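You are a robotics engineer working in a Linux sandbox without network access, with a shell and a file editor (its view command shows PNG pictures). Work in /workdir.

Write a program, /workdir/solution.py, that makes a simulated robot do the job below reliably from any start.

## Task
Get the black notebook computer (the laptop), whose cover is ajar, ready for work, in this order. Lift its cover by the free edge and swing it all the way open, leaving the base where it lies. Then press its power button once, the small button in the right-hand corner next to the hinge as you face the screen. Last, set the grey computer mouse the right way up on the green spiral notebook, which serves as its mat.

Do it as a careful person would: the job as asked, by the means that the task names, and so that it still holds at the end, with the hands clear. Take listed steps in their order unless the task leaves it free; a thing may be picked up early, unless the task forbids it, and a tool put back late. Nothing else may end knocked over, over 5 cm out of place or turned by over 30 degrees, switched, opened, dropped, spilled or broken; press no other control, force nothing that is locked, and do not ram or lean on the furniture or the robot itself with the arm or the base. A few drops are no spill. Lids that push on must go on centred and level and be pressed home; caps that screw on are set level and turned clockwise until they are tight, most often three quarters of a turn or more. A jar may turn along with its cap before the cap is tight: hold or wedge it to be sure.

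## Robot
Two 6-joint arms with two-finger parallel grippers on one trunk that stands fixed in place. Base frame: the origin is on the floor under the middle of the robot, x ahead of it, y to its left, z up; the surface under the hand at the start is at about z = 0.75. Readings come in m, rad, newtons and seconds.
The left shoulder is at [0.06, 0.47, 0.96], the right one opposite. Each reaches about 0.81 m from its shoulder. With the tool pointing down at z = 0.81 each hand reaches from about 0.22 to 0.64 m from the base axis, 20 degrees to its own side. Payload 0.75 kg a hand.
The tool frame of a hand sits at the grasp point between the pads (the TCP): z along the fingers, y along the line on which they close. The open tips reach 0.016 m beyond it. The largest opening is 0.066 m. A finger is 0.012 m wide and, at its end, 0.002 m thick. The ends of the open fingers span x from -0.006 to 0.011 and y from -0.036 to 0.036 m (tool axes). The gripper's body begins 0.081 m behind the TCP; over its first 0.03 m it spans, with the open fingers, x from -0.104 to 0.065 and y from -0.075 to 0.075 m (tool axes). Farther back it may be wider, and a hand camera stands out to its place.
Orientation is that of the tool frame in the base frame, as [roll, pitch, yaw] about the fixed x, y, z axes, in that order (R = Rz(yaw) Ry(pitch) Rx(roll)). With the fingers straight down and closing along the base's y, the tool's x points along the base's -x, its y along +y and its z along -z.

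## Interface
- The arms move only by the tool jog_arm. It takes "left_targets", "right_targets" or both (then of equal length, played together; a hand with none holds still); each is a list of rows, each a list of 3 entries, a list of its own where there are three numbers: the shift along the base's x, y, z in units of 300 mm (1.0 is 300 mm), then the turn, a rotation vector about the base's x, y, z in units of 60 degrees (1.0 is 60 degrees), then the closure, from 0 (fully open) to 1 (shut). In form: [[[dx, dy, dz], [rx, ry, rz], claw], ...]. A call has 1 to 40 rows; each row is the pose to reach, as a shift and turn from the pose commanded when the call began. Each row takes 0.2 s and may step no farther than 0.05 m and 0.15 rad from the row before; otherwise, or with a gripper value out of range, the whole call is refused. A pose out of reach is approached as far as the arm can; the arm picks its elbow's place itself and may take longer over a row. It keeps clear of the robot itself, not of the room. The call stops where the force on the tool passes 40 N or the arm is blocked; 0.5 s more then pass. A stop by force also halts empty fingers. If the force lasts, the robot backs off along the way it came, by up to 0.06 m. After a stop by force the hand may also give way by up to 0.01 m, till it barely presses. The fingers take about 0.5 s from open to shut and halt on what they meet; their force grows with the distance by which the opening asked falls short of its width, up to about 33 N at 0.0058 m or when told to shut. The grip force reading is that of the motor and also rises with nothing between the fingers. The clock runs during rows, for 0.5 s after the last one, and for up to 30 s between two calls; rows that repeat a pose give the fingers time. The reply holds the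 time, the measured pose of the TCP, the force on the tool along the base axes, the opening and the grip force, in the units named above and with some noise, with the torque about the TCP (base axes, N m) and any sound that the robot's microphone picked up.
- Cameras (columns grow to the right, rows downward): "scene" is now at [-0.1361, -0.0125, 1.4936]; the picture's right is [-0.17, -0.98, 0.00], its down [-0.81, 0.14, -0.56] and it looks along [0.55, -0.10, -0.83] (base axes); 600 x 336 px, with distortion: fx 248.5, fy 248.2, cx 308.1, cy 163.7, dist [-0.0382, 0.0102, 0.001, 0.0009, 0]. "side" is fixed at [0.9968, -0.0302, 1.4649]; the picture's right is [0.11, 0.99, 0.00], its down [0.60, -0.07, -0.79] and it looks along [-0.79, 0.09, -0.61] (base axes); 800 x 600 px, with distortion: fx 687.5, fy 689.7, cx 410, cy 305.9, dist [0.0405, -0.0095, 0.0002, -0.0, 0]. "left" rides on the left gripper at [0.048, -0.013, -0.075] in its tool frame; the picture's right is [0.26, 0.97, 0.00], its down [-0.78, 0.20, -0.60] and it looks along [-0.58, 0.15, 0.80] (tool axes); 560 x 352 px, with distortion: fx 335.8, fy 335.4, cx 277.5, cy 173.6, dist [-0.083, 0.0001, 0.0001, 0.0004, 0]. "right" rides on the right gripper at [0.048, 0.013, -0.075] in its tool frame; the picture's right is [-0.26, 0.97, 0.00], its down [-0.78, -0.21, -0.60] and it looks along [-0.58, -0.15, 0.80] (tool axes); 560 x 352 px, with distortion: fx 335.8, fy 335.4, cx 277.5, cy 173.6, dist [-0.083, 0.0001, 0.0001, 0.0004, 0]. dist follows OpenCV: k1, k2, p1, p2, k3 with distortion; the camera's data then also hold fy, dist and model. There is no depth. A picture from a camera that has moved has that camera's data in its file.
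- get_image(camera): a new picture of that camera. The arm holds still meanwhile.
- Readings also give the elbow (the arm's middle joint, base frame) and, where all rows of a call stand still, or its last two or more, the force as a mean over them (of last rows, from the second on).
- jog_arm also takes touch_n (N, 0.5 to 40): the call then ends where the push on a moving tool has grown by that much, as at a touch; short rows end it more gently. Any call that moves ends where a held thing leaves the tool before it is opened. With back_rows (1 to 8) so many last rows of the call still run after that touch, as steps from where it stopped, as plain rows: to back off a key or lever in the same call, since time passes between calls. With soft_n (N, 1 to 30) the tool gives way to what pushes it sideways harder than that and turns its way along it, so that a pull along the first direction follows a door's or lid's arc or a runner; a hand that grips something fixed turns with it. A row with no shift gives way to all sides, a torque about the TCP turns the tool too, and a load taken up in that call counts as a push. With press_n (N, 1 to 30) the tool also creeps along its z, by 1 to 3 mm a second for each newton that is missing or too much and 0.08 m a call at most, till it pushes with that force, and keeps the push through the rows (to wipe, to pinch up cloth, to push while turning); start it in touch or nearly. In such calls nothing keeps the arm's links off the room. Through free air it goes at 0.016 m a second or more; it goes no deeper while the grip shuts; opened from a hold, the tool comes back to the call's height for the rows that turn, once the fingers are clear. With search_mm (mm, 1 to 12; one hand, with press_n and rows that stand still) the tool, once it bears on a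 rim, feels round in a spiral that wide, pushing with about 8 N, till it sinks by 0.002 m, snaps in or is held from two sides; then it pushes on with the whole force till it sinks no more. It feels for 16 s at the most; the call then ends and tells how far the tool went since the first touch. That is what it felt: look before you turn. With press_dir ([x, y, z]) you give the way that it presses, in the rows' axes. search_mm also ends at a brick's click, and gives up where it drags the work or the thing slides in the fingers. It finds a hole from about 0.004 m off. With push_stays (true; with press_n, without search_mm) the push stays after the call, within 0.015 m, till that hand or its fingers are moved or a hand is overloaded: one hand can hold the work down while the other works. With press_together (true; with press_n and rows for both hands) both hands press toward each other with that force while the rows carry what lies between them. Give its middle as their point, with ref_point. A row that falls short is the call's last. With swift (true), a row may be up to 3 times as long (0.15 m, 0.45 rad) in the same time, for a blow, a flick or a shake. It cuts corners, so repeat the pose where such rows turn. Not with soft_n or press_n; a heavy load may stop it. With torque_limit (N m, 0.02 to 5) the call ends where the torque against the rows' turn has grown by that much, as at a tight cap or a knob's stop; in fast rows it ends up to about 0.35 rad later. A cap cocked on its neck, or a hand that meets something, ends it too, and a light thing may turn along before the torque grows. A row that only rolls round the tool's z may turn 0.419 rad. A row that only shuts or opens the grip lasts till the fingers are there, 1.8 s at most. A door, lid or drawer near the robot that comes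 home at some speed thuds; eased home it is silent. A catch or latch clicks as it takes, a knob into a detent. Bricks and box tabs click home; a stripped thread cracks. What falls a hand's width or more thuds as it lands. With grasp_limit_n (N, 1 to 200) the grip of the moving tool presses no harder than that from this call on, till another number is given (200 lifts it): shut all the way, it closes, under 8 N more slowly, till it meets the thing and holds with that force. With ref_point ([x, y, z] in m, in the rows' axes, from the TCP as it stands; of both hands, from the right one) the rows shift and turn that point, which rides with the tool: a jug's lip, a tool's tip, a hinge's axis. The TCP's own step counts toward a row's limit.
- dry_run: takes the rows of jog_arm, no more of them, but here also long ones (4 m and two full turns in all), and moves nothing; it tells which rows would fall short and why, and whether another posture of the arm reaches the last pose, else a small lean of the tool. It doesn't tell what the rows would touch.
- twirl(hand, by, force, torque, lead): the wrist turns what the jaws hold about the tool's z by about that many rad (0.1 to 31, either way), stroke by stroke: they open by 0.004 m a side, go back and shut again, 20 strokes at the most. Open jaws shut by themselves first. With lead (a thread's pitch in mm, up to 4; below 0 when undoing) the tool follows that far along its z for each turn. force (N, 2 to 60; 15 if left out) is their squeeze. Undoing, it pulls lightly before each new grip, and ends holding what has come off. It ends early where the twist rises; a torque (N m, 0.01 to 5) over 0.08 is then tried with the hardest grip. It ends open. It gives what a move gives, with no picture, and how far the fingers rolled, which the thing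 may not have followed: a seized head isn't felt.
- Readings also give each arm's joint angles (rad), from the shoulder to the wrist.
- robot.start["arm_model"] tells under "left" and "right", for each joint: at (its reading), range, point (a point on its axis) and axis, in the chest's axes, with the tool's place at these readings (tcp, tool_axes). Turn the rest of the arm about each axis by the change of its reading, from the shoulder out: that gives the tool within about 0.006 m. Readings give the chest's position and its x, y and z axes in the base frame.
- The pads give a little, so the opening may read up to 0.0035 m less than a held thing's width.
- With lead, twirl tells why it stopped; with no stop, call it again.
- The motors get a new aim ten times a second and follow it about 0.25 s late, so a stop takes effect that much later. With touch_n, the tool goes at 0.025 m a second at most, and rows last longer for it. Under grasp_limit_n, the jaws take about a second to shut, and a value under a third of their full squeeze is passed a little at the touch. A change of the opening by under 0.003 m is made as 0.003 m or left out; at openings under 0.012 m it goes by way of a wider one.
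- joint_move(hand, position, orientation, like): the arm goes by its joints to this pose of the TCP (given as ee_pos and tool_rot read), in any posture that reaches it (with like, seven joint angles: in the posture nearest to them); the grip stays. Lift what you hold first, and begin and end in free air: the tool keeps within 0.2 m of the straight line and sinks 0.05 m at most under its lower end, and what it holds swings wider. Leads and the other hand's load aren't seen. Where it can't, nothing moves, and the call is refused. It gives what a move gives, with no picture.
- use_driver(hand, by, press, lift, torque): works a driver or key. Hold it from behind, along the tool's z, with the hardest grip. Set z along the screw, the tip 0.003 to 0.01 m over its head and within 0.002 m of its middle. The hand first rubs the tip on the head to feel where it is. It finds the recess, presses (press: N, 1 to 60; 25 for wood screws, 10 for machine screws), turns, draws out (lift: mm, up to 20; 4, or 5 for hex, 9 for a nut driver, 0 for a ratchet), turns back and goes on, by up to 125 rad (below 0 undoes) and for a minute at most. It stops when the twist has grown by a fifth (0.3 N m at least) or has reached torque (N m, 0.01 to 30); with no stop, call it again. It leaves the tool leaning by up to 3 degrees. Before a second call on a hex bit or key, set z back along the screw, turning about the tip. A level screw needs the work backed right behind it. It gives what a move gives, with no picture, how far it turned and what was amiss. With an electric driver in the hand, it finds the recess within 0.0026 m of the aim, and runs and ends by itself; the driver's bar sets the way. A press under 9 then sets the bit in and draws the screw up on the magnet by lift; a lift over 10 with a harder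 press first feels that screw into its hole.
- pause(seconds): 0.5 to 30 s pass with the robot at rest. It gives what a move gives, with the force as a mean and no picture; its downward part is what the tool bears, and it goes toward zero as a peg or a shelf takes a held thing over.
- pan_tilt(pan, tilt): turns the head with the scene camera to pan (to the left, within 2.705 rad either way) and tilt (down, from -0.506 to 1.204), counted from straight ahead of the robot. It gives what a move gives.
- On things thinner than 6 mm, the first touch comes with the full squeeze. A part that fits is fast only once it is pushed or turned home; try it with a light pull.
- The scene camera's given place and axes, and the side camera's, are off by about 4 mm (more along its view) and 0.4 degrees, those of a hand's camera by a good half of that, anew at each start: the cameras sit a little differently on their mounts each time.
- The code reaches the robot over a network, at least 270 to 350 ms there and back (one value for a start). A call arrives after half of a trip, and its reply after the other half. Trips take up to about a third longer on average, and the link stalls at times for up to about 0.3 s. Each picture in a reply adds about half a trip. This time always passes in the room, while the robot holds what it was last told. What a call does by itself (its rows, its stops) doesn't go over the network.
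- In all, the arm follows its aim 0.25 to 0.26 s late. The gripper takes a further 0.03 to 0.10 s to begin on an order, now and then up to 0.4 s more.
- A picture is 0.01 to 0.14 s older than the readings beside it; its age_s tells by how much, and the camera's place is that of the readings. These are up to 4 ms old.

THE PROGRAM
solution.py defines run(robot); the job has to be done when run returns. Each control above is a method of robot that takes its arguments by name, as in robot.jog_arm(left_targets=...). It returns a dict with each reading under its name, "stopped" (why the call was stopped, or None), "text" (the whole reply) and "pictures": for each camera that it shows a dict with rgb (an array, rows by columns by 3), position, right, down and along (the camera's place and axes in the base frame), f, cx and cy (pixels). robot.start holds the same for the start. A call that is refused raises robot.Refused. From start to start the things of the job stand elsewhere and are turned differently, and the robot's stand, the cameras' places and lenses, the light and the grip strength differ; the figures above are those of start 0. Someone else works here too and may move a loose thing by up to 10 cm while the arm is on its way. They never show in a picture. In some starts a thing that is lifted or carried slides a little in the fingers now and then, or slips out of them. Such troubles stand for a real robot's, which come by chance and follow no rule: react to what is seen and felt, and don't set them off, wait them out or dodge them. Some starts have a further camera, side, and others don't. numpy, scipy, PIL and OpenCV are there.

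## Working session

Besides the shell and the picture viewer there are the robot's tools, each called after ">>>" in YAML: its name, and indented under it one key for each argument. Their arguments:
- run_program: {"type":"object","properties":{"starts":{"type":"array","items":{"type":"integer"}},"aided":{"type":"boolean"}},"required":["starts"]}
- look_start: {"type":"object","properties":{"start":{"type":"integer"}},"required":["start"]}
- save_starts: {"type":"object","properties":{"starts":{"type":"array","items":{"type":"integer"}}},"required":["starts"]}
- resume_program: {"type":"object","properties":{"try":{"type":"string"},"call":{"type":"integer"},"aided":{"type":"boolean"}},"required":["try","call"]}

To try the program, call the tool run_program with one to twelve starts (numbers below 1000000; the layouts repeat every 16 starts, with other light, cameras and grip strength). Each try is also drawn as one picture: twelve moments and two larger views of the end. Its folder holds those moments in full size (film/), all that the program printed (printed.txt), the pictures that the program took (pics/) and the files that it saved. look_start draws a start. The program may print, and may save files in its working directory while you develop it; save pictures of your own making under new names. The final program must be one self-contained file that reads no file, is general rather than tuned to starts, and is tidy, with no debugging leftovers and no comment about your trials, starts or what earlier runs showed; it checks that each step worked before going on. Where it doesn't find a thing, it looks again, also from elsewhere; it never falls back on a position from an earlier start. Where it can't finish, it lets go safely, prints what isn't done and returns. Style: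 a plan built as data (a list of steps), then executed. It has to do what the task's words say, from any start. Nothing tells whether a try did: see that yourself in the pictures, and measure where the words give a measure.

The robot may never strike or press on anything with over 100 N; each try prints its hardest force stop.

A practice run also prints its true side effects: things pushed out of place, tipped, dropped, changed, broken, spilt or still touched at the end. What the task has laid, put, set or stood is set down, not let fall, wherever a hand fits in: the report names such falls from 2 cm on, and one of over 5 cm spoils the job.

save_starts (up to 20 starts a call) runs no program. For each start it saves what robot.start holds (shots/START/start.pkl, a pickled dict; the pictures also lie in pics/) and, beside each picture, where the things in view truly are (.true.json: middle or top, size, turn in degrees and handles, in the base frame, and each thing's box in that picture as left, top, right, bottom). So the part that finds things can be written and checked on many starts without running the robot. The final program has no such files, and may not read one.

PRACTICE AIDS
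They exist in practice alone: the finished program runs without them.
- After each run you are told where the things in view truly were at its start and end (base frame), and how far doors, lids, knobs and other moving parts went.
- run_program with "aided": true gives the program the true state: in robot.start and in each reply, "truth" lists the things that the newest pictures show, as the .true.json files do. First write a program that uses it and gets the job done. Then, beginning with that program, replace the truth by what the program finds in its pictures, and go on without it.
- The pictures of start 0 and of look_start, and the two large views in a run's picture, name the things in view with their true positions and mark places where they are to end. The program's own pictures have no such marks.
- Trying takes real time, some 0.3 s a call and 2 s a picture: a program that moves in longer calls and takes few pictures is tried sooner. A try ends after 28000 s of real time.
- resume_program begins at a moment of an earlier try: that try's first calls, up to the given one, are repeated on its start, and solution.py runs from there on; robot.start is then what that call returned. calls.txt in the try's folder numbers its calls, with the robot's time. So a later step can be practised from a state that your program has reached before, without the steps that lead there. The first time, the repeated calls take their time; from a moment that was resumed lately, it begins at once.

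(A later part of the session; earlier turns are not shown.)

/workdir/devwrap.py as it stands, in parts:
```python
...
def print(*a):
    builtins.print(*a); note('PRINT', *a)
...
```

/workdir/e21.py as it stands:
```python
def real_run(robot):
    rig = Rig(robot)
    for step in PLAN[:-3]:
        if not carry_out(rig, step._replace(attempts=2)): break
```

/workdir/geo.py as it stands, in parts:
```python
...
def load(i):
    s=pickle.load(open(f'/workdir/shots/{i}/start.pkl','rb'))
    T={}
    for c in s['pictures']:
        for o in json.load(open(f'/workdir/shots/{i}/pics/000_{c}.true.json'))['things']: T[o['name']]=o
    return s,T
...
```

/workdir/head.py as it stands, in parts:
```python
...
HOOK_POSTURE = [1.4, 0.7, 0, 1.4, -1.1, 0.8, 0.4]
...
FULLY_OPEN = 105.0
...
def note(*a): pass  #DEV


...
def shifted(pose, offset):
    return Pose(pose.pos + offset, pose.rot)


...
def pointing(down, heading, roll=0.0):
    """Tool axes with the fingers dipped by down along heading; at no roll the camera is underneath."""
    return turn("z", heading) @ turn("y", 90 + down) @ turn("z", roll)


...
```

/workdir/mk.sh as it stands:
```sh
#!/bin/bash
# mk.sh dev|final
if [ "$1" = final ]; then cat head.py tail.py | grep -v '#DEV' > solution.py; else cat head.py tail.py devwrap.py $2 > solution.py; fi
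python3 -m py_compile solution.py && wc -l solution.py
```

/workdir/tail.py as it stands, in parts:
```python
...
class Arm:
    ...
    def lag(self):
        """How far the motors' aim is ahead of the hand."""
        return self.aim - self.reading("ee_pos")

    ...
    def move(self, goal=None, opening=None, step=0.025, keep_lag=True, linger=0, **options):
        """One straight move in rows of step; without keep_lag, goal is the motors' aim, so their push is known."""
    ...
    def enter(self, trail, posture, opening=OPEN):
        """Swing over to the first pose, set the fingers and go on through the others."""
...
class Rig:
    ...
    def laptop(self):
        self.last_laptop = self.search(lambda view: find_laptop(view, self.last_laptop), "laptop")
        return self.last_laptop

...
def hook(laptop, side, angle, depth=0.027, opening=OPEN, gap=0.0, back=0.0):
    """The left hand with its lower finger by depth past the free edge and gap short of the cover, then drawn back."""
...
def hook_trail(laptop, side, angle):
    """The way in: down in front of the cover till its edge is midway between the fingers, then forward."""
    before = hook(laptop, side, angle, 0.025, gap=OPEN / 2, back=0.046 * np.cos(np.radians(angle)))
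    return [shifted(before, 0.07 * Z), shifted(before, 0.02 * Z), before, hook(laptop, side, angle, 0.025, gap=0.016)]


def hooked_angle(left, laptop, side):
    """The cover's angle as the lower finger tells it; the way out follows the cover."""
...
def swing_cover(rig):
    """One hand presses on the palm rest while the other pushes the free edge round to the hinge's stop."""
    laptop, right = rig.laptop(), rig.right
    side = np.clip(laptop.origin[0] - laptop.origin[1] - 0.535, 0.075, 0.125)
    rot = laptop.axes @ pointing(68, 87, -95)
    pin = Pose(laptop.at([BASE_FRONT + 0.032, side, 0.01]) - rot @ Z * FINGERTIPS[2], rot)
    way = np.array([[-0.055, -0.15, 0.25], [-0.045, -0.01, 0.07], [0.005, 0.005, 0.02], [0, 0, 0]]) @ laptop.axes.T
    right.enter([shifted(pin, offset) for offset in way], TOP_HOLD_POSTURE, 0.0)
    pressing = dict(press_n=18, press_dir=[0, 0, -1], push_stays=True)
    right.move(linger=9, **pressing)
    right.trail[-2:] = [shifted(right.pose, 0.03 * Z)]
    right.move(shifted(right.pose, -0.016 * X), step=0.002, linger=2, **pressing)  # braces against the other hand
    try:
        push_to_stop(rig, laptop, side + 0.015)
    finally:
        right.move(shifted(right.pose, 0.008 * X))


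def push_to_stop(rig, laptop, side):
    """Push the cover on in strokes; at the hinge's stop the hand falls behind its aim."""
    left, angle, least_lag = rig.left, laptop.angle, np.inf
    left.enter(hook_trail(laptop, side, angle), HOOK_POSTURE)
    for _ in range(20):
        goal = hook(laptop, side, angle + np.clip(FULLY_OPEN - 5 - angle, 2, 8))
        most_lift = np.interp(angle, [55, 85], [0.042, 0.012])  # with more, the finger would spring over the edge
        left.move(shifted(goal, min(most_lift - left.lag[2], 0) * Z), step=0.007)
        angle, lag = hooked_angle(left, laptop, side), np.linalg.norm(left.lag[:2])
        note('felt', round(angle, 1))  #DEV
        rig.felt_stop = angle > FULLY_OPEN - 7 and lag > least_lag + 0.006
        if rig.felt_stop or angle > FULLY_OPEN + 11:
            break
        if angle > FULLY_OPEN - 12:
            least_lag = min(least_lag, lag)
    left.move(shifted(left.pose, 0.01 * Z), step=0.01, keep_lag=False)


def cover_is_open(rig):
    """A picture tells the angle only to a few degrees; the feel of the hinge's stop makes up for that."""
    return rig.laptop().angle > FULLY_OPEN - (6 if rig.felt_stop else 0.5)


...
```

```bash
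cd /workdir && grep -h -B2 -A1 '(right hand): the arm was blocked' runs/029_start124/out.txt runs/041_start125/out.txt runs/041_start2002/out.txt | cut -c1-260; python3 - <<'E'
import pickle
L=pickle.load(open('/workdir/runs/042_start125/log.pkl','rb'))
for i in (91,92,97,98,99,100,135,136):
    r=L[i][1]; print(i,L[i][0] if isinstance(L[i][0],str) else '', r['text'][:900].replace('\n',' | ')); print()
E
```

```text
75 l swing_cov [506 -57 1024] e [-5 -6 2] 1 lag [28 22 3] F [-26 17 4] w 66 | lid 105.0 [10 -2 0] -2.9 R [257 -48 778] [4 -7 22]
   #75 felt 103.6
76 l swing_cov [506 -58 1023] e [-0 -1 -11] 0 lag [0 1 11] F [-1 0 -1] w 66 | lid 105.0 [10 -2 0] -3.4 R [257 -48 778] [2 -12 30] stops so far: 1 stopped in row 1 (right hand): the arm was blocked (hand on something outside); the commanded pose is now the meas
   #76 PRINT Trying to swing the cover all the way open: stopped in row 1 (right hand): the arm was blocked (hand on something outside); the commanded pose is now the measured one.
77 l reach [491 -52 1009] e [3 -2 -15] 1 lag [-3 2 15] F [12 -20 -3] w 66 | lid 105.0 [10 -2 0] -3.4 R [257 -48 778] [1 -11 26] stops so far: 1
--
129 l swing_cov [388 -18 1019] e [1 -4 -1] 0 lag [21 17 51] F [-11 -3 -15] w 66 | lid 72.1 [5 7 0] -2.9 R [244 -40 781] [6 -9 25] stops so far: 1, the hardest at 40 N
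   #129 felt 73.1
130 l swing_cov [392 -18 1025] e [-22 -4 -2] 4 lag [43 20 53] F [1 -3 1] w 66 | lid 74.8 [5 7 0] -2.9 R [244 -40 781] [7 -10 28] stops so far: 2, the hardest at 40 N stopped in row 3 (right hand): the arm was blocked (hand on something outside); the commanded 
   #130 PRINT Trying to swing the cover all the way open: stopped in row 3 (right hand): the arm was blocked (hand on something outside); the commanded pose is now the measured one.
131 l reach [373 -14 1002] e [-0 -0 -10] 1 lag [0 1 9] F [6 -12 -2] w 66 | lid 74.8 [5 7 0] -2.9 R [244 -40 781] [6 -11 28] stops so far: 2, the hardest at 40 N
--
127 l swing_cov [430 81 1014] e [-15 -13 -12] 3 lag [17 10 20] F [-20 9 -3] w 66 | lid 75.8 [-7 14 0] 0.6 R [282 57 789] [9 5 19] stops so far: 2, the hardest at 54 N
   #127 felt 74.9
128 l swing_cov [447 87 1029] e [-8 -6 1] 1 lag [25 16 19] F [5 -6 2] w 66 | lid 82.0 [-6 14 0] 0.6 R [282 58 789] [7 -4 24] stops so far: 3, the hardest at 54 N stopped in row 5 (right hand): the arm was blocked (hand on something outside); the commanded pose
   #128 PRINT Trying to swing the cover all the way open: stopped in row 5 (right hand): the arm was blocked (hand on something outside); the commanded pose is now the measured one.
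129 l reach [447 88 1028] e [34 -5 14] 3 lag [-34 5 -14] F [-1 -0 -0] w 66 | lid 82.0 [-6 14 0] 0.6 R [282 58 789] [5 -4 24] stops so far: 4, the hardest at 54 N stopped in row 1 (right hand): the arm was blocked (hand on something outside); the commanded pose
130 l reach [447 88 1028] e [61 -4 13] 3 lag [-61 4 -13] F [-0 -1 -1] w 66 | lid 82.0 [-6 14 0] 0.6 R [282 58 789] [6 -4 23] stops so far: 5, the hardest at 54 N stopped in row 1 (right hand): the arm was blocked (hand on something outside); the commanded pose
131 l reach [447 88 1028] e [61 -4 -7] 3 lag [-61 4 7] F [-1 -1 -0] w 66 | lid 82.0 [-6 14 0] 0.6 R [282 58 789] [6 -3 24] stops so far: 6, the hardest at 54 N stopped in row 1 (right hand): the arm was blocked (hand on something outside); the commanded pose i
132 l reach [447 88 1028] e [61 -4 -57] 3 lag [-61 4 57] F [-0 -0 -2] w 66 | lid 82.0 [-6 14 0] 0.6 R [282 58 789] [6 -3 24] stops so far: 7, the hardest at 54 N stopped in row 1 (right hand): the arm was blocked (hand on something outside); the commanded pose
133 l withdraw [447 88 1028] e [147 -382 -52] 168 lag [-141 386 59] F [1 -1 -0] w 66 | lid 82.0 [-6 14 0] 0.6 R [282 58 789] [6 -4 25] stops so far: 8, the hardest at 54 N stopped (right hand): the arm was blocked (hand on something outside); the commanded pos
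134 l withdraw [447 88 1028] e [147 -382 -52] 168 lag [-141 386 59] F [-1 -1 -1] w 66 | lid 82.0 [-6 14 0] 0.6 R [282 58 789] [6 -4 24] stops so far: 9, the hardest at 54 N stopped (right hand): the arm was blocked (hand on something outside); the commanded po
135 r reach [282 58 789] e [-6 3 -0] 1 lag [6 -3 -0] F [-3 -10 18] w 0 | lid 82.0 [-6 14 0] 0.6 stops so far: 9, the hardest at 54 N
91 jog_arm t: 167.2 | left_ee_pos: [0.3035, 0.4701, 1.0752] | left_tool_rot: [3.129, 0.005, -1.578] | left_contact_force: [10.8, -0.4, 3.6] | left_mean force: [10.94, -0.83, 3.63] | left_wrist_torque: [0.1, -0.43, -0.02] | left_grip_width: 0.0655 | left_grip_force: 0.1 | left_joint angles: [0.003, -0.372, 0.0, 1.897, -0.005, 1.63, 1.567] | left_elbow: [0.0069, 0.4699, 1.261] | right_ee_pos: [0.2394, -0.0513, 0.7818] | right_tool_rot: [-2.707, -0.07, 0.028] | right_contact_force: [-1.9, -9.8, 25.1] | right_mean force: [-0.55, -4.9, 17.05] | right_still pressing with: 18 | right_wrist_torque: [-0.35, 0.36, 0.19] | right_grip_width: 0.0 | right_grip_force: 20.0 | right_joint angles: [1.103, 0.476, 0.0, 2.004, 0.539, 0.283, -2.574] | right_elbow: [0.1459, -0.2999, 1.199] | right joints allow a turn about the tool's z of: [0.524, 0.0] | chest position: [-0.0003, 0.0001, 0.9602] | chest axes: [[1.0, 0.0, 0.0002], [0.0, 1.0, 0.0002], [-0.0002, -0.0

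92 jog_arm t: 170.1 | left_ee_pos: [0.3035, 0.4701, 1.0752] | left_tool_rot: [3.129, 0.005, -1.578] | left_contact_force: [10.7, -1.7, 3.7] | left_mean force: [10.92, -0.92, 3.54] | left_wrist_torque: [0.07, -0.44, -0.02] | left_grip_width: 0.0655 | left_grip_force: 0.1 | left_joint angles: [0.003, -0.372, 0.0, 1.897, -0.003, 1.63, 1.567] | left_elbow: [0.0062, 0.4701, 1.2611] | right_ee_pos: [0.2391, -0.0508, 0.7818] | right_tool_rot: [-2.693, -0.087, 0.002] | right_contact_force: [10.8, -3.5, 26.2] | right_mean force: [11.69, -3.64, 24.37] | right_still pressing with: 18 | right_wrist_torque: [-0.31, 0.22, 0.2] | right_grip_width: 0.0 | right_grip_force: 20.1 | right_joint angles: [1.114, 0.471, 0.0, 2.021, 0.539, 0.239, -2.548] | right_elbow: [0.144, -0.3001, 1.1999] | right joints allow a turn about the tool's z of: [0.175, 0.0] | chest position: [-0.0002, 0.0001, 0.9602] | chest axes: [[1.0, 0.0, 0.0001], [0.0, 1.0, 0.0003], [-0.0001, -

97 jog_arm t: 179.7 | left_ee_pos: [0.3255, -0.0368, 0.979] | left_tool_rot: [2.286, 0.243, 1.201] | left_contact_force: [-19.1, 26.6, -7.7] | left_wrist_torque: [0.29, 0.17, -0.17] | left_grip_width: 0.0659 | left_grip_force: 1.2 | left_joint angles: [1.258, 0.377, 0.0, 1.574, -0.922, 0.658, 0.028] | left_elbow: [0.111, 0.3119, 1.2171] | right_ee_pos: [0.2396, -0.0503, 0.7818] | right_tool_rot: [-2.69, -0.089, 0.0] | right_contact_force: [10.2, -5.9, 22.3] | right_still pressing with: 18 | right_wrist_torque: [-0.29, 0.15, 0.12] | right_grip_width: 0.0 | right_grip_force: 19.0 | right_joint angles: [1.114, 0.471, 0.0, 2.023, 0.543, 0.236, -2.552] | right_elbow: [0.144, -0.3001, 1.1999] | left joints allow a turn about the tool's z of: [2.967, -2.967] | chest position: [-0.0003, 0.0004, 0.9602] | chest axes: [[1.0, 0.0, 0.0002], [0.0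, 1.0, -0.0001], [-0.0002, 0.0001, 1.0]] | head pan, tilt: [0.0, 0.948]

98 jog_arm t: 181.6 | left_ee_pos: [0.3445, -0.0354, 0.9927] | left_tool_rot: [2.276, 0.253, 1.216] | left_contact_force: [-18.1, 18.1, -11.5] | left_wrist_torque: [-0.05, 0.24, -0.16] | left_grip_width: 0.0659 | left_grip_force: 1.2 | left_joint angles: [1.223, 0.379, 0.0, 1.529, -0.885, 0.663, -0.024] | left_elbow: [0.117, 0.314, 1.217] | right_ee_pos: [0.2399, -0.0496, 0.7818] | right_tool_rot: [-2.683, -0.091, -0.005] | right_contact_force: [7.8, -11.1, 31.8] | right_still pressing with: 18 | right_wrist_torque: [-0.22, 0.19, 0.19] | right_grip_width: 0.0 | right_grip_force: 19.7 | right_joint angles: [1.114, 0.473, 0.0, 2.025, 0.564, 0.225, -2.569] | right_elbow: [0.144, -0.3001, 1.1999] | left joints allow a turn about the tool's z of: [2.967, -2.967] | chest position: [-0.0003, 0.0002, 0.9602] | chest axes: [[1.0, 0.0, 0.0002], [0.0, 1.0, 0.0001], [-0.0002, -0.0001, 1.0]] | head pan, tilt: [0.0, 0.948]

99 jog_arm t: 183.7 | left_ee_pos: [0.3641, -0.0346, 1.007] | left_tool_rot: [2.236, 0.246, 1.22] | left_contact_force: [2.4, -6.1, 2.8] | left_wrist_torque: [0.2, -0.03, 0.2] | left_grip_width: 0.0655 | left_grip_force: 0.0 | left_joint angles: [1.194, 0.384, 0.0, 1.489, -0.904, 0.668, -0.047] | left_elbow: [0.122, 0.314, 1.216] | right_ee_pos: [0.2395, -0.0485, 0.7815] | right_tool_rot: [-2.679, -0.094, -0.004] | right_contact_force: [6.9, -11.0, 28.6] | right_still pressing with: 18 | right_wrist_torque: [-0.18, 0.07, 0.06] | right_grip_width: 0.0 | right_grip_force: 19.5 | right_joint angles: [1.115, 0.475, 0.0, 2.025, 0.572, 0.222, -2.578] | right_elbow: [0.1429, -0.299, 1.1999] | left joints allow a turn about the tool's z of: [2.967, -2.967] | chest position: [-0.0001, 0.0001, 0.9602] |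 chest axes: [[1.0, 0.0, 0.0], [0.0, 1.0, 0.0002], [0.0, -0.0002, 1.0]] | head pan, tilt: [0.0, 0.948] | stops so far: 1 | stopped in row 5 (right hand):

100 jog_arm t: 184.8 | left_ee_pos: [0.3641, -0.0346, 1.007] | left_tool_rot: [2.236, 0.246, 1.22] | left_contact_force: [2.9, -5.2, 2.4] | left_wrist_torque: [0.26, -0.04, 0.21] | left_grip_width: 0.0655 | left_grip_force: 0.1 | left_joint angles: [1.194, 0.384, 0.0, 1.489, -0.904, 0.668, -0.047] | left_elbow: [0.122, 0.314, 1.216] | right_ee_pos: [0.2397, -0.0485, 0.7815] | right_tool_rot: [-2.683, -0.091, 0.009] | right_contact_force: [-4.9, -20.0, 30.7] | right_wrist_torque: [0.14, -0.28, -0.08] | right_grip_width: 0.0 | right_grip_force: 19.3 | right_joint angles: [1.112, 0.475, 0.0, 2.019, 0.579, 0.232, -2.597] | right_elbow: [0.1441, -0.299, 1.199] | right joints allow a turn about the tool's z of: [0.349, 0.0] | chest position: [-0.0002, 0.0002, 0.9602] | chest axes: [[1.0, 0.0, 0.0001], [0.0, 1.0, 0.0002], [-0.0001, -0.0002, 1.0]] | head pan, tilt: [0.0, 0.948] | stops so far: 1

135 jog_arm t: 249.0 | left_ee_pos: [0.4869, -0.0349, 1.0318] | left_tool_rot: [1.742, 0.035, 1.223] | left_contact_force: [-21.1, 6.1, 2.8] | left_wrist_torque: [-0.23, 0.46, 0.33] | left_grip_width: 0.0655 | left_grip_force: 0.2 | left_joint angles: [1.065, 0.604, 0.0, 1.333, -1.738, 0.712, 0.4] | left_elbow: [0.1662, 0.278, 1.1729] | right_ee_pos: [0.239, -0.0529, 0.7815] | right_tool_rot: [-2.682, -0.086, 0.018] | right_contact_force: [6.5, -10.2, 25.5] | right_still pressing with: 18 | right_wrist_torque: [-0.15, 0.24, 0.17] | right_grip_width: 0.0 | right_grip_force: 19.4 | right_joint angles: [1.105, 0.468, 0.0, 2.033, 0.623, 0.236, -2.655] | right_elbow: [0.1449, -0.3021, 1.2009] | left joints allow a turn about the tool's z of: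 [3.316, -2.618] | chest position: [-0.0004, 0.0002, 0.9602] | chest axes: [[1.0, 0.0, 0.0004], [0.0, 1.0, 0.0002], [-0.0004, -0.0002, 1.0]] | head pan, tilt: [0.0, 0.948] | stops so far: 1

136 jog_arm t: 250.1 | left_ee_pos: [0.4877, -0.0343, 1.0322] | left_tool_rot: [1.74, 0.038, 1.225] | left_contact_force: [0.7, -2.2, 1.5] | left_wrist_torque: [0.01, 0.31, -0.19] | left_grip_width: 0.0655 | left_grip_force: 0.5 | left_joint angles: [1.063, 0.604, 0.0, 1.333, -1.74, 0.71, 0.405] | left_elbow: [0.1673, 0.2779, 1.1733] | right_ee_pos: [0.239, -0.0528, 0.7815] | right_tool_rot: [-2.682, -0.088, 0.019] | right_contact_force: [2.5, -10.0, 16.1] | right_wrist_torque: [0.06, -0.15, -0.01] | right_grip_width: 0.0 | right_grip_force: 19.2 | right_joint angles: [1.105, 0.468, 0.0, 2.033, 0.628, 0.236, -2.66] | right_elbow: [0.1449, -0.3021, 1.2009] | left joints allow a turn about the tool's z of: [3.316, -2.618] | chest position: [-0.0003, 0.0001, 0.9602] | chest axes: [[1.0, 0.0, 0.0002], [0.0, 1.0, 0.0002], [-0.0002, -0.0002, 1.0]] | head pan, tilt: [0.0, 0.948] | stops so far: 2 | stopped in row 2 (right hand): the arm was blocked 
```

```bash
cd /workdir && cat devwrap.py; grep -n -A32 'class ArmModel' head.py; grep -n 'POSTURE' head.py; python3 - <<'E'
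import pickle
L=pickle.load(open('/workdir/runs/042_start125/log.pkl','rb'))
print(len(L[91]), [type(x) for x in L[91]])
print([j['range'] for j in L[0][1]['arm_model']['right']['joints']] if 'joints' in L[0][1]['arm_model']['right'] else L[0][1]['arm_model']['right'])
E
sed -n 88,95p runs/042_start125/calls.txt | cut -c1-400
```

```text
import pickle, builtins, sys
np.set_printoptions(precision=1, suppress=True, linewidth=250)
OUT = open('out.txt', 'w'); LOG = []; TRUE = {}; FIRST = {}
def fmt(a):
    return ' '.join(('[' + ' '.join(f'{v:.1f}'.replace('.0', '') for v in x) + ']') if isinstance(x, np.ndarray) else str(x) for x in a)
def note(*a):
    extra = ()
    if a[0] == 'laptop' and 'laptop lid' in TRUE:
        l = TRUE['laptop lid']; extra = ('ERR', a[1] - [l['pivot'][0] * 1000, l['pivot'][1] * 1000, -np.degrees(l['axis'][0]), l['now']])
    if a[0] == 'mouse' and 'computer mouse' in TRUE:
        m = TRUE['computer mouse']; e = a[1] - [*(np.array(m['centre']) * 1000 - [0, 0, 19]), m['yaw'] + 90]; e[3] = (e[3] + 180) % 360 - 180; extra = ('ERR', e)
    if a[0] == 'notebook' and 'notebook' in TRUE:
        m = TRUE['notebook']; e = a[1] - [*(np.array(m['centre'][:2]) * 1000), m['yaw']]; e[2] = e[2] % 180 - 90; extra = ('ERR', e)
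    builtins.print(f'   #{len(LOG) - 1}', fmt(a + extra), file=OUT, flush=True)
def print(*a):
    builtins.print(*a); note('PRINT', *a)
def moved(arm, goal, r):
    f = sys._getframe(2); who = f.f_code.co_name[:9]; st = ()
    if 'laptop lid' in TRUE:
        l, l0 = TRUE['laptop lid'], FIRST['laptop lid']; m, m0 = TRUE['computer mouse'], FIRST['computer mouse']
        st = ('| lid', l['now'], (np.array(l['pivot']) - l0['pivot']) * 1000, round(-np.degrees(l['axis'][0]), 1))
        if arm.name == 'left' and arm.rig.button_clicks: st = ('| m', np.array(m['centre']) * 1000, m['yaw'], m['tilt'])
        elif arm.name == 'left' and not arm.rig.right.resting: st += ('R', np.round(arm.rig.right.pose.pos * 1000), np.round(arm.rig.right.force))
    odd = [l[:150] for l in r['text'].split('\n') if l and not l.startswith(('left_', 'right_', 'left joints', 'right joints', 'chest', 'head', 't:'))]
    builtins.print(fmt((len(LOG) - 1, arm.name[0], who, np.round(arm.pose.pos * 1000), 'e', np.round((arm.pose.pos - goal.pos) * 1000), round(np.degrees(Rotation.from_matrix(arm.pose.rot @ goal.rot.T).magnitude())),
        'lag', np.round(arm.lag * 1000), 'F', np.round(arm.force), 'w', round(arm.width * 1000)) + st + tuple(odd)), file=OUT, flush=True)
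def keep(name, args, r):
    LOG.append((name, r))
    for o in r.get('truth') or []:
        TRUE[o['name']] = o; FIRST.setdefault(o['name'], o)
    return r
class Spy:
    def __init__(s, r): s.r = r; s.start = keep('start', {}, r.start); s.Refused = r.Refused
    def __getattr__(s, n): return lambda **k: keep(n, k, getattr(s.r, n)(**k))
real_run = run
def run(robot):
    try: real_run(Spy(robot))
    finally: pickle.dump(LOG, open('log.pkl', 'wb'))
99:class ArmModel:
100-    """An arm's chain of joints."""
101-
102-    def __init__(self, model, chest):
103-        self.joints, self.axes = np.array(model["at"]), np.array(model["axis"])
104-        self.points = np.add(model["point"], chest)
105-        self.end = Pose(np.add(model["tcp"], chest), np.transpose(model["tool_axes"]))
106-
107-    def tool(self, joints):
108-        pose, turns = self.end, Rotation.from_rotvec(self.axes * (joints - self.joints)[:, None]).as_matrix()
109-        for point, rot in zip(self.points[::-1], turns[::-1]):
110-            pose = Pose(point + rot @ (pose.pos - point), rot @ pose.rot)
111-        return pose
112-
113-    def corrected(self, pos, rot, joints, error):
114-        """The true pose of a part of the hand if the joints are off their readings by error."""
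115-        read, true = self.tool(joints), self.tool(joints + error)
116-        twist = true.rot @ read.rot.T
117-        return Pose(true.pos + twist @ (pos - read.pos), twist @ rot)
118-
119-
120-class Place:
121-    """Where a thing lies and how it is turned about the vertical."""
122-
123-    def __init__(self, origin, yaw):
124-        self.origin, self.yaw, self.axes = np.array(origin, float), yaw, turn("z", yaw)
125-
126-    def at(self, local):
127-        return self.origin + np.asarray(local, float) @ self.axes.T
128-
129-    def local(self, points):
130-        return (points - self.origin) @ self.axes
131-
25:LOOK_POSTURES = dict(
30:HOOK_POSTURE = [1.4, 0.7, 0, 1.4, -1.1, 0.8, 0.4]
31:SIDE_HOLD_POSTURE = [0, 0.5, 0, 2.4, 1.2, 1.1, -2.6]
32:TOP_HOLD_POSTURE = [0.5, 0.5, 0, 2.0, 0.4, 0.4, -2.4]
33:BUTTON_POSTURE = [0.6, 0.4, 0, 1.8, -0.3, 0.7, -2.3]
34:HEAD_POSTURES = [(0.7, 1.2), (-0.9, 1.2), (-0.1, 0.65), (0.0, 0.95)]  # the head stays in the last
2 [<class 'str'>, <class 'dict'>]
{'at': [0.86603, 0.07138, 0.0, 1.29818, 0.00052, 1.78425, 0.86446], 'range': [[-3.05433, 3.05433], [-1.81514, 1.22173], [0.0, 0.0], [0.03491, 3.10669], [-3.05433, 3.05433], [-1.8326, 2.19911], [-3.05433, 3.05433]], 'point': [[0.06, -0.47, -0.0481], [0.06, -0.47, 0.0], [0.06, -0.47, 0.0], [0.1123, -0.4085, 0.295], [0.2393, -0.2592, 0.335], [0.3028, -0.1846, 0.355], [0.3019, -0.1855, 0.2503]], 'axis': [[0.0, 0.0, 1.0], [-0.7617, 0.6479, 0.0], [0.0, 0.0, 0.0], [-0.7617, 0.6479, 0.0], [0.6348, 0.7464, 0.2], [-0.7618, 0.6478, 0.0004], [-0.0081, -0.0089, -0.9999]], 'slides': [False, False, False, False, False, False, False], 'tcp': [0.3012, -0.1863, 0.1553], 'tool_axes': [[-1.0, -0.0008, 0.0073], [-0.0009, 1.0, -0.0089], [-0.0073, -0.0089, -0.9999]]}
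88 161.1 s jog_arm
89 163.1 s jog_arm
90 164.4 s jog_arm
91 167.2 s jog_arm
92 170.1 s jog_arm
93 172.7 s joint_move
94 174.2 s jog_arm
95 175.5 s jog_arm
```

```bash
cd /workdir && grep -n -A4 'def pointing' head.py && python3 - <<'E'
from head import *
np.set_printoptions(precision=2,suppress=True)
for a in ((68,87,-95),(73,80,-102),(73,80,-88)): print(a,pointing(*a).T.ravel())
E
python3 - <<'E'
s=open('/workdir/tail.py').read()
old=s[s.index('def push_to_stop'):s.index('def cover_is_open')]
new='''def push_to_stop(rig, laptop, side):
    """Push the cover on in strokes till the force rises at the hinge's stop or the finger is past that place."""
    left, angle, pushes = rig.left, laptop.angle, []
    left.enter(hook_trail(laptop, side, angle), HOOK_POSTURE)
    for _ in range(20):
        goal = hook(laptop, side, angle + np.clip(FULLY_OPEN - 3 - angle, 2, 8))
        most_lift = np.interp(angle, [55, 85], [0.042, 0.012])  # with more, the finger would spring over the edge
        left.move(shifted(goal, min(most_lift - left.lag[2], 0) * Z), step=0.007)
        angle = hooked_angle(left, laptop, side)
        pushes.append(-left.force @ laptop.axes @ X)
        note('felt', round(angle, 1), round(pushes[-1] - np.median(pushes), 1))  #DEV
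        rig.felt_stop = angle > FULLY_OPEN + (-3 if pushes[-1] > np.median(pushes) + 7 else 2)
        if rig.felt_stop:
            break
    left.move(shifted(left.pose, 0.01 * Z), step=0.01, keep_lag=False)


'''
s=s.replace(old,new)
open('/workdir/tail.py','w').write(s)
E
```

```text
69:def pointing(down, heading, roll=0.0):
70-    """Tool axes with the fingers dipped by down along heading; at no roll the camera is underneath."""
71-    return turn("z", heading) @ turn("y", 90 + down) @ turn("z", roll)
72-
73-
(68, 87, -95) [ 1.    0.03  0.03  0.04 -0.93 -0.37  0.02  0.37 -0.93]
(73, 80, -102) [ 1.    0.03  0.06  0.04 -0.96 -0.29  0.05  0.29 -0.96]
(73, 80, -88) [ 0.98 -0.21 -0.01 -0.2  -0.94 -0.29  0.05  0.29 -0.96]
```

```bash
cd /workdir && sed -i 's/pointing(68, 87, -95)/pointing(73, 82, -100)/' tail.py && sed -i 's/l swing_cov/l push_to_s/' sm.py && ./mk.sh dev e21.py
```

```text
1080 solution.py
```

>>> run_program:
  starts: [125,2002,2020,124,162,115]
  aided: true

```text
start 125: the program ran to its end; ended at 218 s after 122 calls; force stops 0; side effects: none; picture: runs/043_start125/film.png
truly, at the start (base frame, m): laptop lid middle [0.332, -0.13, 0.813], turned to 20.0 degrees (shut 0.0, open 105.0); computer mouse middle [0.245, 0.15, 0.769], turned 0.0 degrees; notebook middle [0.41, 0.169, 0.756], turned 98.0 degrees; laptop middle [0.325, -0.13, 0.76], turned 90.0 degrees
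truly, at the end (base frame, m): laptop lid middle [0.47, -0.126, 0.888], turned to 103.1 degrees (shut 0.0, open 105.0); laptop power button middle [0.425, -0.286, 0.766], slid to -0.0 (shut 0.0, open 0.002); computer mouse middle [0.245, 0.15, 0.769], turned 0.0 degrees; notebook middle [0.41, 0.169, 0.756], turned 98.0 degrees; Menu key middle [0.478, 0.466, 0.772], slid to -0.0 (shut 0.0, open 0.004); right Ctrl key middle [0.477, 0.443, 0.772], slid to -0.0 (shut 0.0, open 0.004); Fn key middle [0.479, 0.49, 0.772], slid to -0.0 (shut 0.0, open 0.004); Left key middle [0.477, 0.417, 0.772], slid to -0.0 (shut 0.0, open 0.004); right Alt key middle [0.479, 0.513, 0.772], slid to -0.0 (shut 0.0, open 0.004); Down key middle [0.476, 0.398, 0.772], slid to -0.0 (shut 0.0, open 0.004); Right key middle [0.476, 0.38, 0.772], slid to -0.0 (shut 0.0, open 0.004); right Shift key middle [0.496, 0.456, 0.772], slid to -0.0 (shut 0.0, open 0.004); slash key middle [0.497, 0.491, 0.772], slid to -0.0 (shut 0.0, open 0.004); dot key middle [0.498, 0.51, 0.772], slid to -0.0 (shut 0.0, open 0.004); Up key middle [0.495, 0.398, 0.772], slid to -0.0 (shut 0.0, open 0.004); comma key middle [0.498, 0.529, 0.772], slid to -0.0 (shut 0.0, open 0.004)
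truly, parts that move: laptop lid turns from 0 (shut) to 105 (open) degrees: 20 at the start, 19.8 to 103.1 on the way, 103.1 at the end; Menu key slides from 0 (shut) to 4 (open) mm: -0 at the start, -0 to -0 on the way, -0 at the end; right Ctrl key slides from 0 (shut) to 4 (open) mm: -0 at the start, -0 to -0 on the way, -0 at the end; Fn key slides from 0 (shut) to 4 (open) mm: -0 at the start, -0 to -0 on the way, -0 at the end; Left key slides from 0 (shut) to 4 (open) mm: -0 at the start, -0 to -0 on the way, -0 at the end; right Alt key slides from 0 (shut) to 4 (open) mm: -0 at the start, -0 to -0 on the way, -0 at the end; Down key slides from 0 (shut) to 4 (open) mm: -0 at the start, -0 to -0 on the way, -0 at the end; Right key slides from 0 (shut) to 4 (open) mm: -0 at the start, -0 to -0 on the way, -0 at the end

start 2002: the program ran to its end; ended at 202 s after 115 calls; force stops 0; side effects: none; picture: runs/043_start2002/film.png
truly, at the start (base frame, m): laptop lid middle [0.382, -0.03, 0.813], turned to 20.0 degrees (shut 0.0, open 105.0); computer mouse middle [0.282, 0.36, 0.769], turned 9.0 degrees; notebook middle [0.445, 0.27, 0.756], turned -90.0 degrees; laptop middle [0.375, -0.03, 0.76], turned 90.0 degrees
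truly, at the end (base frame, m): laptop lid middle [0.527, -0.032, 0.887], turned to 105.0 degrees (shut 0.0, open 105.0); laptop power button middle [0.473, -0.19, 0.766], slid to -0.0 (shut 0.0, open 0.002); computer mouse middle [0.282, 0.36, 0.769], turned 9.0 degrees; notebook middle [0.445, 0.27, 0.756], turned -90.0 degrees; bottle cap middle [0.59, -0.69, 0.966], turned -90.0 degrees; Right key middle [0.526, 0.48, 0.772], slid to -0.0 (shut 0.0, open 0.004); number pad 0 key middle [0.525, 0.447, 0.772], slid to -0.0 (shut 0.0, open 0.004); Down key middle [0.526, 0.498, 0.772], slid to -0.0 (shut 0.0, open 0.004); number pad dot key middle [0.524, 0.419, 0.772], slid to -0.0 (shut 0.0, open 0.004); Left key middle [0.527, 0.517, 0.772], slid to -0.0 (shut 0.0, open 0.004); right Ctrl key middle [0.528, 0.543, 0.772], slid to -0.0 (shut 0.0, open 0.004); number pad Enter key middle [0.533, 0.4, 0.772], slid to -0.0 (shut 0.0, open 0.004); number pad 1 key middle [0.544, 0.456, 0.772], slid to -0.0 (shut 0.0, open 0.004); number pad 2 key middle [0.543, 0.437, 0.772], slid to -0.0 (shut 0.0, open 0.004); Up key middle [0.545, 0.498, 0.772], slid to -0.0 (shut 0.0, open 0.004); Menu key middle [0.528, 0.566, 0.772], slid to -0.0 (shut 0.0, open 0.004)
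truly, parts that move: laptop lid turns from 0 (shut) to 105 (open) degrees: 20 at the start, 19.8 to 105 on the way, 105 at the end; Right key slides from 0 (shut) to 4 (open) mm: -0 at the start, -0 to -0 on the way, -0 at the end; number pad 0 key slides from 0 (shut) to 4 (open) mm: -0 at the start, -0 to -0 on the way, -0 at the end; Down key slides from 0 (shut) to 4 (open) mm: -0 at the start, -0 to -0 on the way, -0 at the end; number pad dot key slides from 0 (shut) to 4 (open) mm: -0 at the start, -0 to -0 on the way, -0 at the end; Left key slides from 0 (shut) to 4 (open) mm: -0 at the start, -0 to -0 on the way, -0 at the end; right Ctrl key slides from 0 (shut) to 4 (open) mm: -0 at the start, -0 to -0 on the way, -0 at the end; number pad Enter key slides from 0 (shut) to 4 (open) mm: -0 at the start, -0 to -0 on the way, -0 at the end

start 2020: the program ran to its end; ended at 215 s after 128 calls; force stops 0; side effects: none; picture: runs/043_start2020/film.png
truly, at the start (base frame, m): laptop lid middle [0.432, -0.13, 0.813], turned to 20.0 degrees (shut 0.0, open 105.0); computer mouse middle [0.332, 0.226, 0.769], turned 171.0 degrees; notebook middle [0.495, 0.17, 0.756], turned -90.0 degrees; laptop middle [0.425, -0.13, 0.76], turned 90.0 degrees
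truly, at the end (base frame, m): laptop lid middle [0.589, -0.144, 0.887], turned to 105.0 degrees (shut 0.0, open 105.0); computer mouse middle [0.332, 0.226, 0.769], turned 171.0 degrees; notebook middle [0.495, 0.17, 0.756], turned -90.0 degrees; Menu key middle [0.578, 0.466, 0.772], slid to -0.0 (shut 0.0, open 0.004); right Ctrl key middle [0.577, 0.443, 0.772], slid to -0.0 (shut 0.0, open 0.004); Fn key middle [0.579, 0.489, 0.772], slid to -0.0 (shut 0.0, open 0.004); Left key middle [0.577, 0.417, 0.772], slid to -0.0 (shut 0.0, open 0.004); right Alt key middle [0.579, 0.513, 0.772], slid to -0.0 (shut 0.0, open 0.004); Down key middle [0.576, 0.398, 0.772], slid to -0.0 (shut 0.0, open 0.004); Right key middle [0.576, 0.38, 0.772], slid to -0.0 (shut 0.0, open 0.004); right Shift key middle [0.597, 0.456, 0.772], slid to -0.0 (shut 0.0, open 0.004); slash key middle [0.597, 0.491, 0.772], slid to -0.0 (shut 0.0, open 0.004); dot key middle [0.598, 0.51, 0.772], slid to -0.0 (shut 0.0, open 0.004); number pad 0 key middle [0.575, 0.347, 0.772], slid to -0.0 (shut 0.0, open 0.004); Space key middle [0.581, 0.583, 0.772], slid to -0.0 (shut 0.0, open 0.004); Up key middle [0.595, 0.398, 0.772], slid to -0.0 (shut 0.0, open 0.004)
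truly, parts that move: laptop lid turns from 0 (shut) to 105 (open) degrees: 20 at the start, 19.8 to 105 on the way, 105 at the end; Menu key slides from 0 (shut) to 4 (open) mm: -0 at the start, -0 to -0 on the way, -0 at the end; right Ctrl key slides from 0 (shut) to 4 (open) mm: -0 at the start, -0 to -0 on the way, -0 at the end; Fn key slides from 0 (shut) to 4 (open) mm: -0 at the start, -0 to -0 on the way, -0 at the end; Left key slides from 0 (shut) to 4 (open) mm: -0 at the start, -0 to -0 on the way, -0 at the end; right Alt key slides from 0 (shut) to 4 (open) mm: -0 at the start, -0 to -0 on the way, -0 at the end; Down key slides from 0 (shut) to 4 (open) mm: -0 at the start, -0 to -0 on the way, -0 at the end; Right key slides from 0 (shut) to 4 (open) mm: -0 at the start, -0 to -0 on the way, -0 at the end

start 124: the program ran to its end; ended at 214 s after 122 calls; force stops 0; side effects: none; picture: runs/043_start124/film.png
truly, at the start (base frame, m): laptop lid middle [0.332, -0.13, 0.813], turned to 19.9 degrees (shut 0.0, open 105.0); computer mouse middle [0.236, 0.2, 0.769], turned 14.0 degrees; notebook middle [0.409, 0.181, 0.756], turned 89.0 degrees; laptop middle [0.325, -0.13, 0.76], turned 90.0 degrees
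truly, at the end (base frame, m): laptop lid middle [0.473, -0.127, 0.887], turned to 105.0 degrees (shut 0.0, open 105.0); laptop power button middle [0.424, -0.287, 0.766], slid to -0.0 (shut 0.0, open 0.002); computer mouse middle [0.236, 0.2, 0.769], turned 14.0 degrees; notebook middle [0.409, 0.181, 0.756], turned 89.0 degrees; Menu key middle [0.478, 0.466, 0.772], slid to -0.0 (shut 0.0, open 0.004); right Ctrl key middle [0.477, 0.443, 0.772], slid to -0.0 (shut 0.0, open 0.004); Fn key middle [0.479, 0.49, 0.772], slid to -0.0 (shut 0.0, open 0.004); Left key middle [0.477, 0.417, 0.772], slid to -0.0 (shut 0.0, open 0.004); right Alt key middle [0.479, 0.513, 0.772], slid to -0.0 (shut 0.0, open 0.004); Down key middle [0.476, 0.398, 0.772], slid to -0.0 (shut 0.0, open 0.004); right Shift key middle [0.496, 0.456, 0.772], slid to -0.0 (shut 0.0, open 0.004); Right key middle [0.476, 0.38, 0.772], slid to -0.0 (shut 0.0, open 0.004); Up key middle [0.495, 0.398, 0.772], slid to -0.0 (shut 0.0, open 0.004); number pad 0 key middle [0.475, 0.347, 0.772], slid to -0.0 (shut 0.0, open 0.004); Space key middle [0.481, 0.583, 0.772], slid to -0.0 (shut 0.0, open 0.004); Enter key middle [0.515, 0.451, 0.772], slid to -0.0 (shut 0.0, open 0.004)
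truly, parts that move: laptop lid turns from 0 (shut) to 105 (open) degrees: 19.9 at the start, 19.8 to 105 on the way, 105 at the end; Menu key slides from 0 (shut) to 4 (open) mm: -0 at the start, -0 to -0 on the way, -0 at the end; right Ctrl key slides from 0 (shut) to 4 (open) mm: -0 at the start, -0 to -0 on the way, -0 at the end; Fn key slides from 0 (shut) to 4 (open) mm: -0 at the start, -0 to -0 on the way, -0 at the end; Left key slides from 0 (shut) to 4 (open) mm: -0 at the start, -0 to -0 on the way, -0 at the end; right Alt key slides from 0 (shut) to 4 (open) mm: -0 at the start, -0 to -0 on the way, -0 at the end; Down key slides from 0 (shut) to 4 (open) mm: -0 at the start, -0 to -0 on the way, -0 at the end; right Shift key slides from 0 (shut) to 4 (open) mm: -0 at the start, -0 to -0 on the way, -0 at the end

start 162: the program ran to its end; ended at 190 s after 109 calls; force stops 0; side effects: none; picture: runs/043_start162/film.png
truly, at the start (base frame, m): laptop lid middle [0.382, -0.03, 0.812], turned to 19.8 degrees (shut 0.0, open 105.0); computer mouse middle [0.282, 0.36, 0.769], turned 9.0 degrees; notebook middle [0.445, 0.27, 0.756], turned -90.0 degrees; laptop middle [0.375, -0.03, 0.76], turned 90.0 degrees
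truly, at the end (base frame, m): laptop lid middle [0.525, -0.029, 0.887], turned to 105.0 degrees (shut 0.0, open 105.0); laptop power button middle [0.473, -0.188, 0.766], slid to -0.0 (shut 0.0, open 0.002); computer mouse middle [0.282, 0.36, 0.769], turned 9.0 degrees; notebook middle [0.445, 0.27, 0.756], turned -90.0 degrees; bottle cap middle [0.59, -0.69, 0.966], turned -90.0 degrees; number pad 0 key middle [0.525, 0.447, 0.772], slid to -0.0 (shut 0.0, open 0.004); number pad dot key middle [0.524, 0.419, 0.772], slid to -0.0 (shut 0.0, open 0.004); right Ctrl key middle [0.528, 0.543, 0.772], slid to -0.0 (shut 0.0, open 0.004); number pad Enter key middle [0.533, 0.4, 0.772], slid to -0.0 (shut 0.0, open 0.004); Menu key middle [0.528, 0.566, 0.772], slid to -0.0 (shut 0.0, open 0.004); right Shift key middle [0.547, 0.556, 0.772], slid to -0.0 (shut 0.0, open 0.004); Enter key middle [0.565, 0.551, 0.772], slid to -0.0 (shut 0.0, open 0.004); number pad plus key middle [0.57, 0.399, 0.772], slid to -0.0 (shut 0.0, open 0.004); empty water bottle middle [0.59, -0.69, 0.86], turned -90.0 degrees; backspace key middle [0.602, 0.548, 0.772], slid to -0.0 (shut 0.0, open 0.004); Space key middle [0.531, 0.683, 0.772], slid to -0.0 (shut 0.0, open 0.004)
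truly, parts that move: laptop lid turns from 0 (shut) to 105 (open) degrees: 19.8 at the start, 19.5 to 105 on the way, 105 at the end; Right key slides from 0 (shut) to 4 (open) mm: -0 at the start, -0 to -0 on the way, -0 at the end; number pad 0 key slides from 0 (shut) to 4 (open) mm: -0 at the start, -0 to -0 on the way, -0 at the end; number pad dot key slides from 0 (shut) to 4 (open) mm: -0 at the start, -0 to -0 on the way, -0 at the end; number pad Enter key slides from 0 (shut) to 4 (open) mm: -0 at the start, -0 to -0 on the way, -0 at the end; number pad 1 key slides from 0 (shut) to 4 (open) mm: -0 at the start, -0 to -0 on the way, -0 at the end; number pad 2 key slides from 0 (shut) to 4 (open) mm: -0 at the start, -0 to -0 on the way, -0 at the end; Up key slides from 0 (shut) to 4 (open) mm: -0 at the start, -0 to -0 on the way, -0 at the end

start 115: the program ran to its end; ended at 218 s after 123 calls; force stops 0; side effects: none; picture: runs/043_start115/film.png
truly, at the start (base frame, m): laptop lid middle [0.382, -0.13, 0.813], turned to 20.0 degrees (shut 0.0, open 105.0); computer mouse middle [0.275, 0.165, 0.769], turned 0.0 degrees; notebook middle [0.445, 0.17, 0.756], turned -90.0 degrees; laptop middle [0.375, -0.13, 0.76], turned 90.0 degrees
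truly, at the end (base frame, m): laptop lid middle [0.534, -0.137, 0.887], turned to 105.0 degrees (shut 0.0, open 105.0); laptop power button middle [0.478, -0.294, 0.766], slid to -0.0 (shut 0.0, open 0.002); computer mouse middle [0.275, 0.165, 0.769], turned 0.0 degrees; notebook middle [0.445, 0.17, 0.756], turned -90.0 degrees; right Shift key middle [0.546, 0.456, 0.772], slid to -0.0 (shut 0.0, open 0.004); number pad 0 key middle [0.525, 0.347, 0.772], slid to -0.0 (shut 0.0, open 0.004); Space key middle [0.531, 0.583, 0.772], slid to -0.0 (shut 0.0, open 0.004); Enter key middle [0.565, 0.451, 0.772], slid to -0.0 (shut 0.0, open 0.004); number pad dot key middle [0.524, 0.319, 0.772], slid to -0.0 (shut 0.0, open 0.004); number pad 3 key middle [0.543, 0.319, 0.772], slid to -0.0 (shut 0.0, open 0.004); number pad Enter key middle [0.533, 0.3, 0.772], slid to -0.0 (shut 0.0, open 0.004); keyboard middle [0.578, 0.5, 0.757], turned -92.0 degrees; backspace key middle [0.602, 0.448, 0.772], slid to -0.0 (shut 0.0, open 0.004); number pad plus key middle [0.57, 0.299, 0.772], slid to -0.0 (shut 0.0, open 0.004); bottle cap middle [0.59, -0.79, 0.966], turned -90.0 degrees; Shift key middle [0.553, 0.69, 0.772], slid to -0.0 (shut 0.0, open 0.004)
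truly, parts that move: laptop lid turns from 0 (shut) to 105 (open) degrees: 20 at the start, 19.8 to 105 on the way, 105 at the end; Menu key slides from 0 (shut) to 4 (open) mm: -0 at the start, -0 to -0 on the way, -0 at the end; right Ctrl key slides from 0 (shut) to 4 (open) mm: -0 at the start, -0 to -0 on the way, -0 at the end; right Alt key slides from 0 (shut) to 4 (open) mm: -0 at the start, -0 to -0 on the way, -0 at the end; right Shift key slides from 0 (shut) to 4 (open) mm: -0 at the start, -0 to -0 on the way, -0 at the end; number pad 0 key slides from 0 (shut) to 4 (open) mm: -0 at the start, -0 to -0 on the way, -0 at the end; Space key slides from 0 (shut) to 4 (open) mm: -0 at the start, -0 to -0 on the way, -0 at the end; Enter key slides from 0 (shut) to 4 (open) mm: -0 at the start, -0 to -0 on the way, -0 at the end
```

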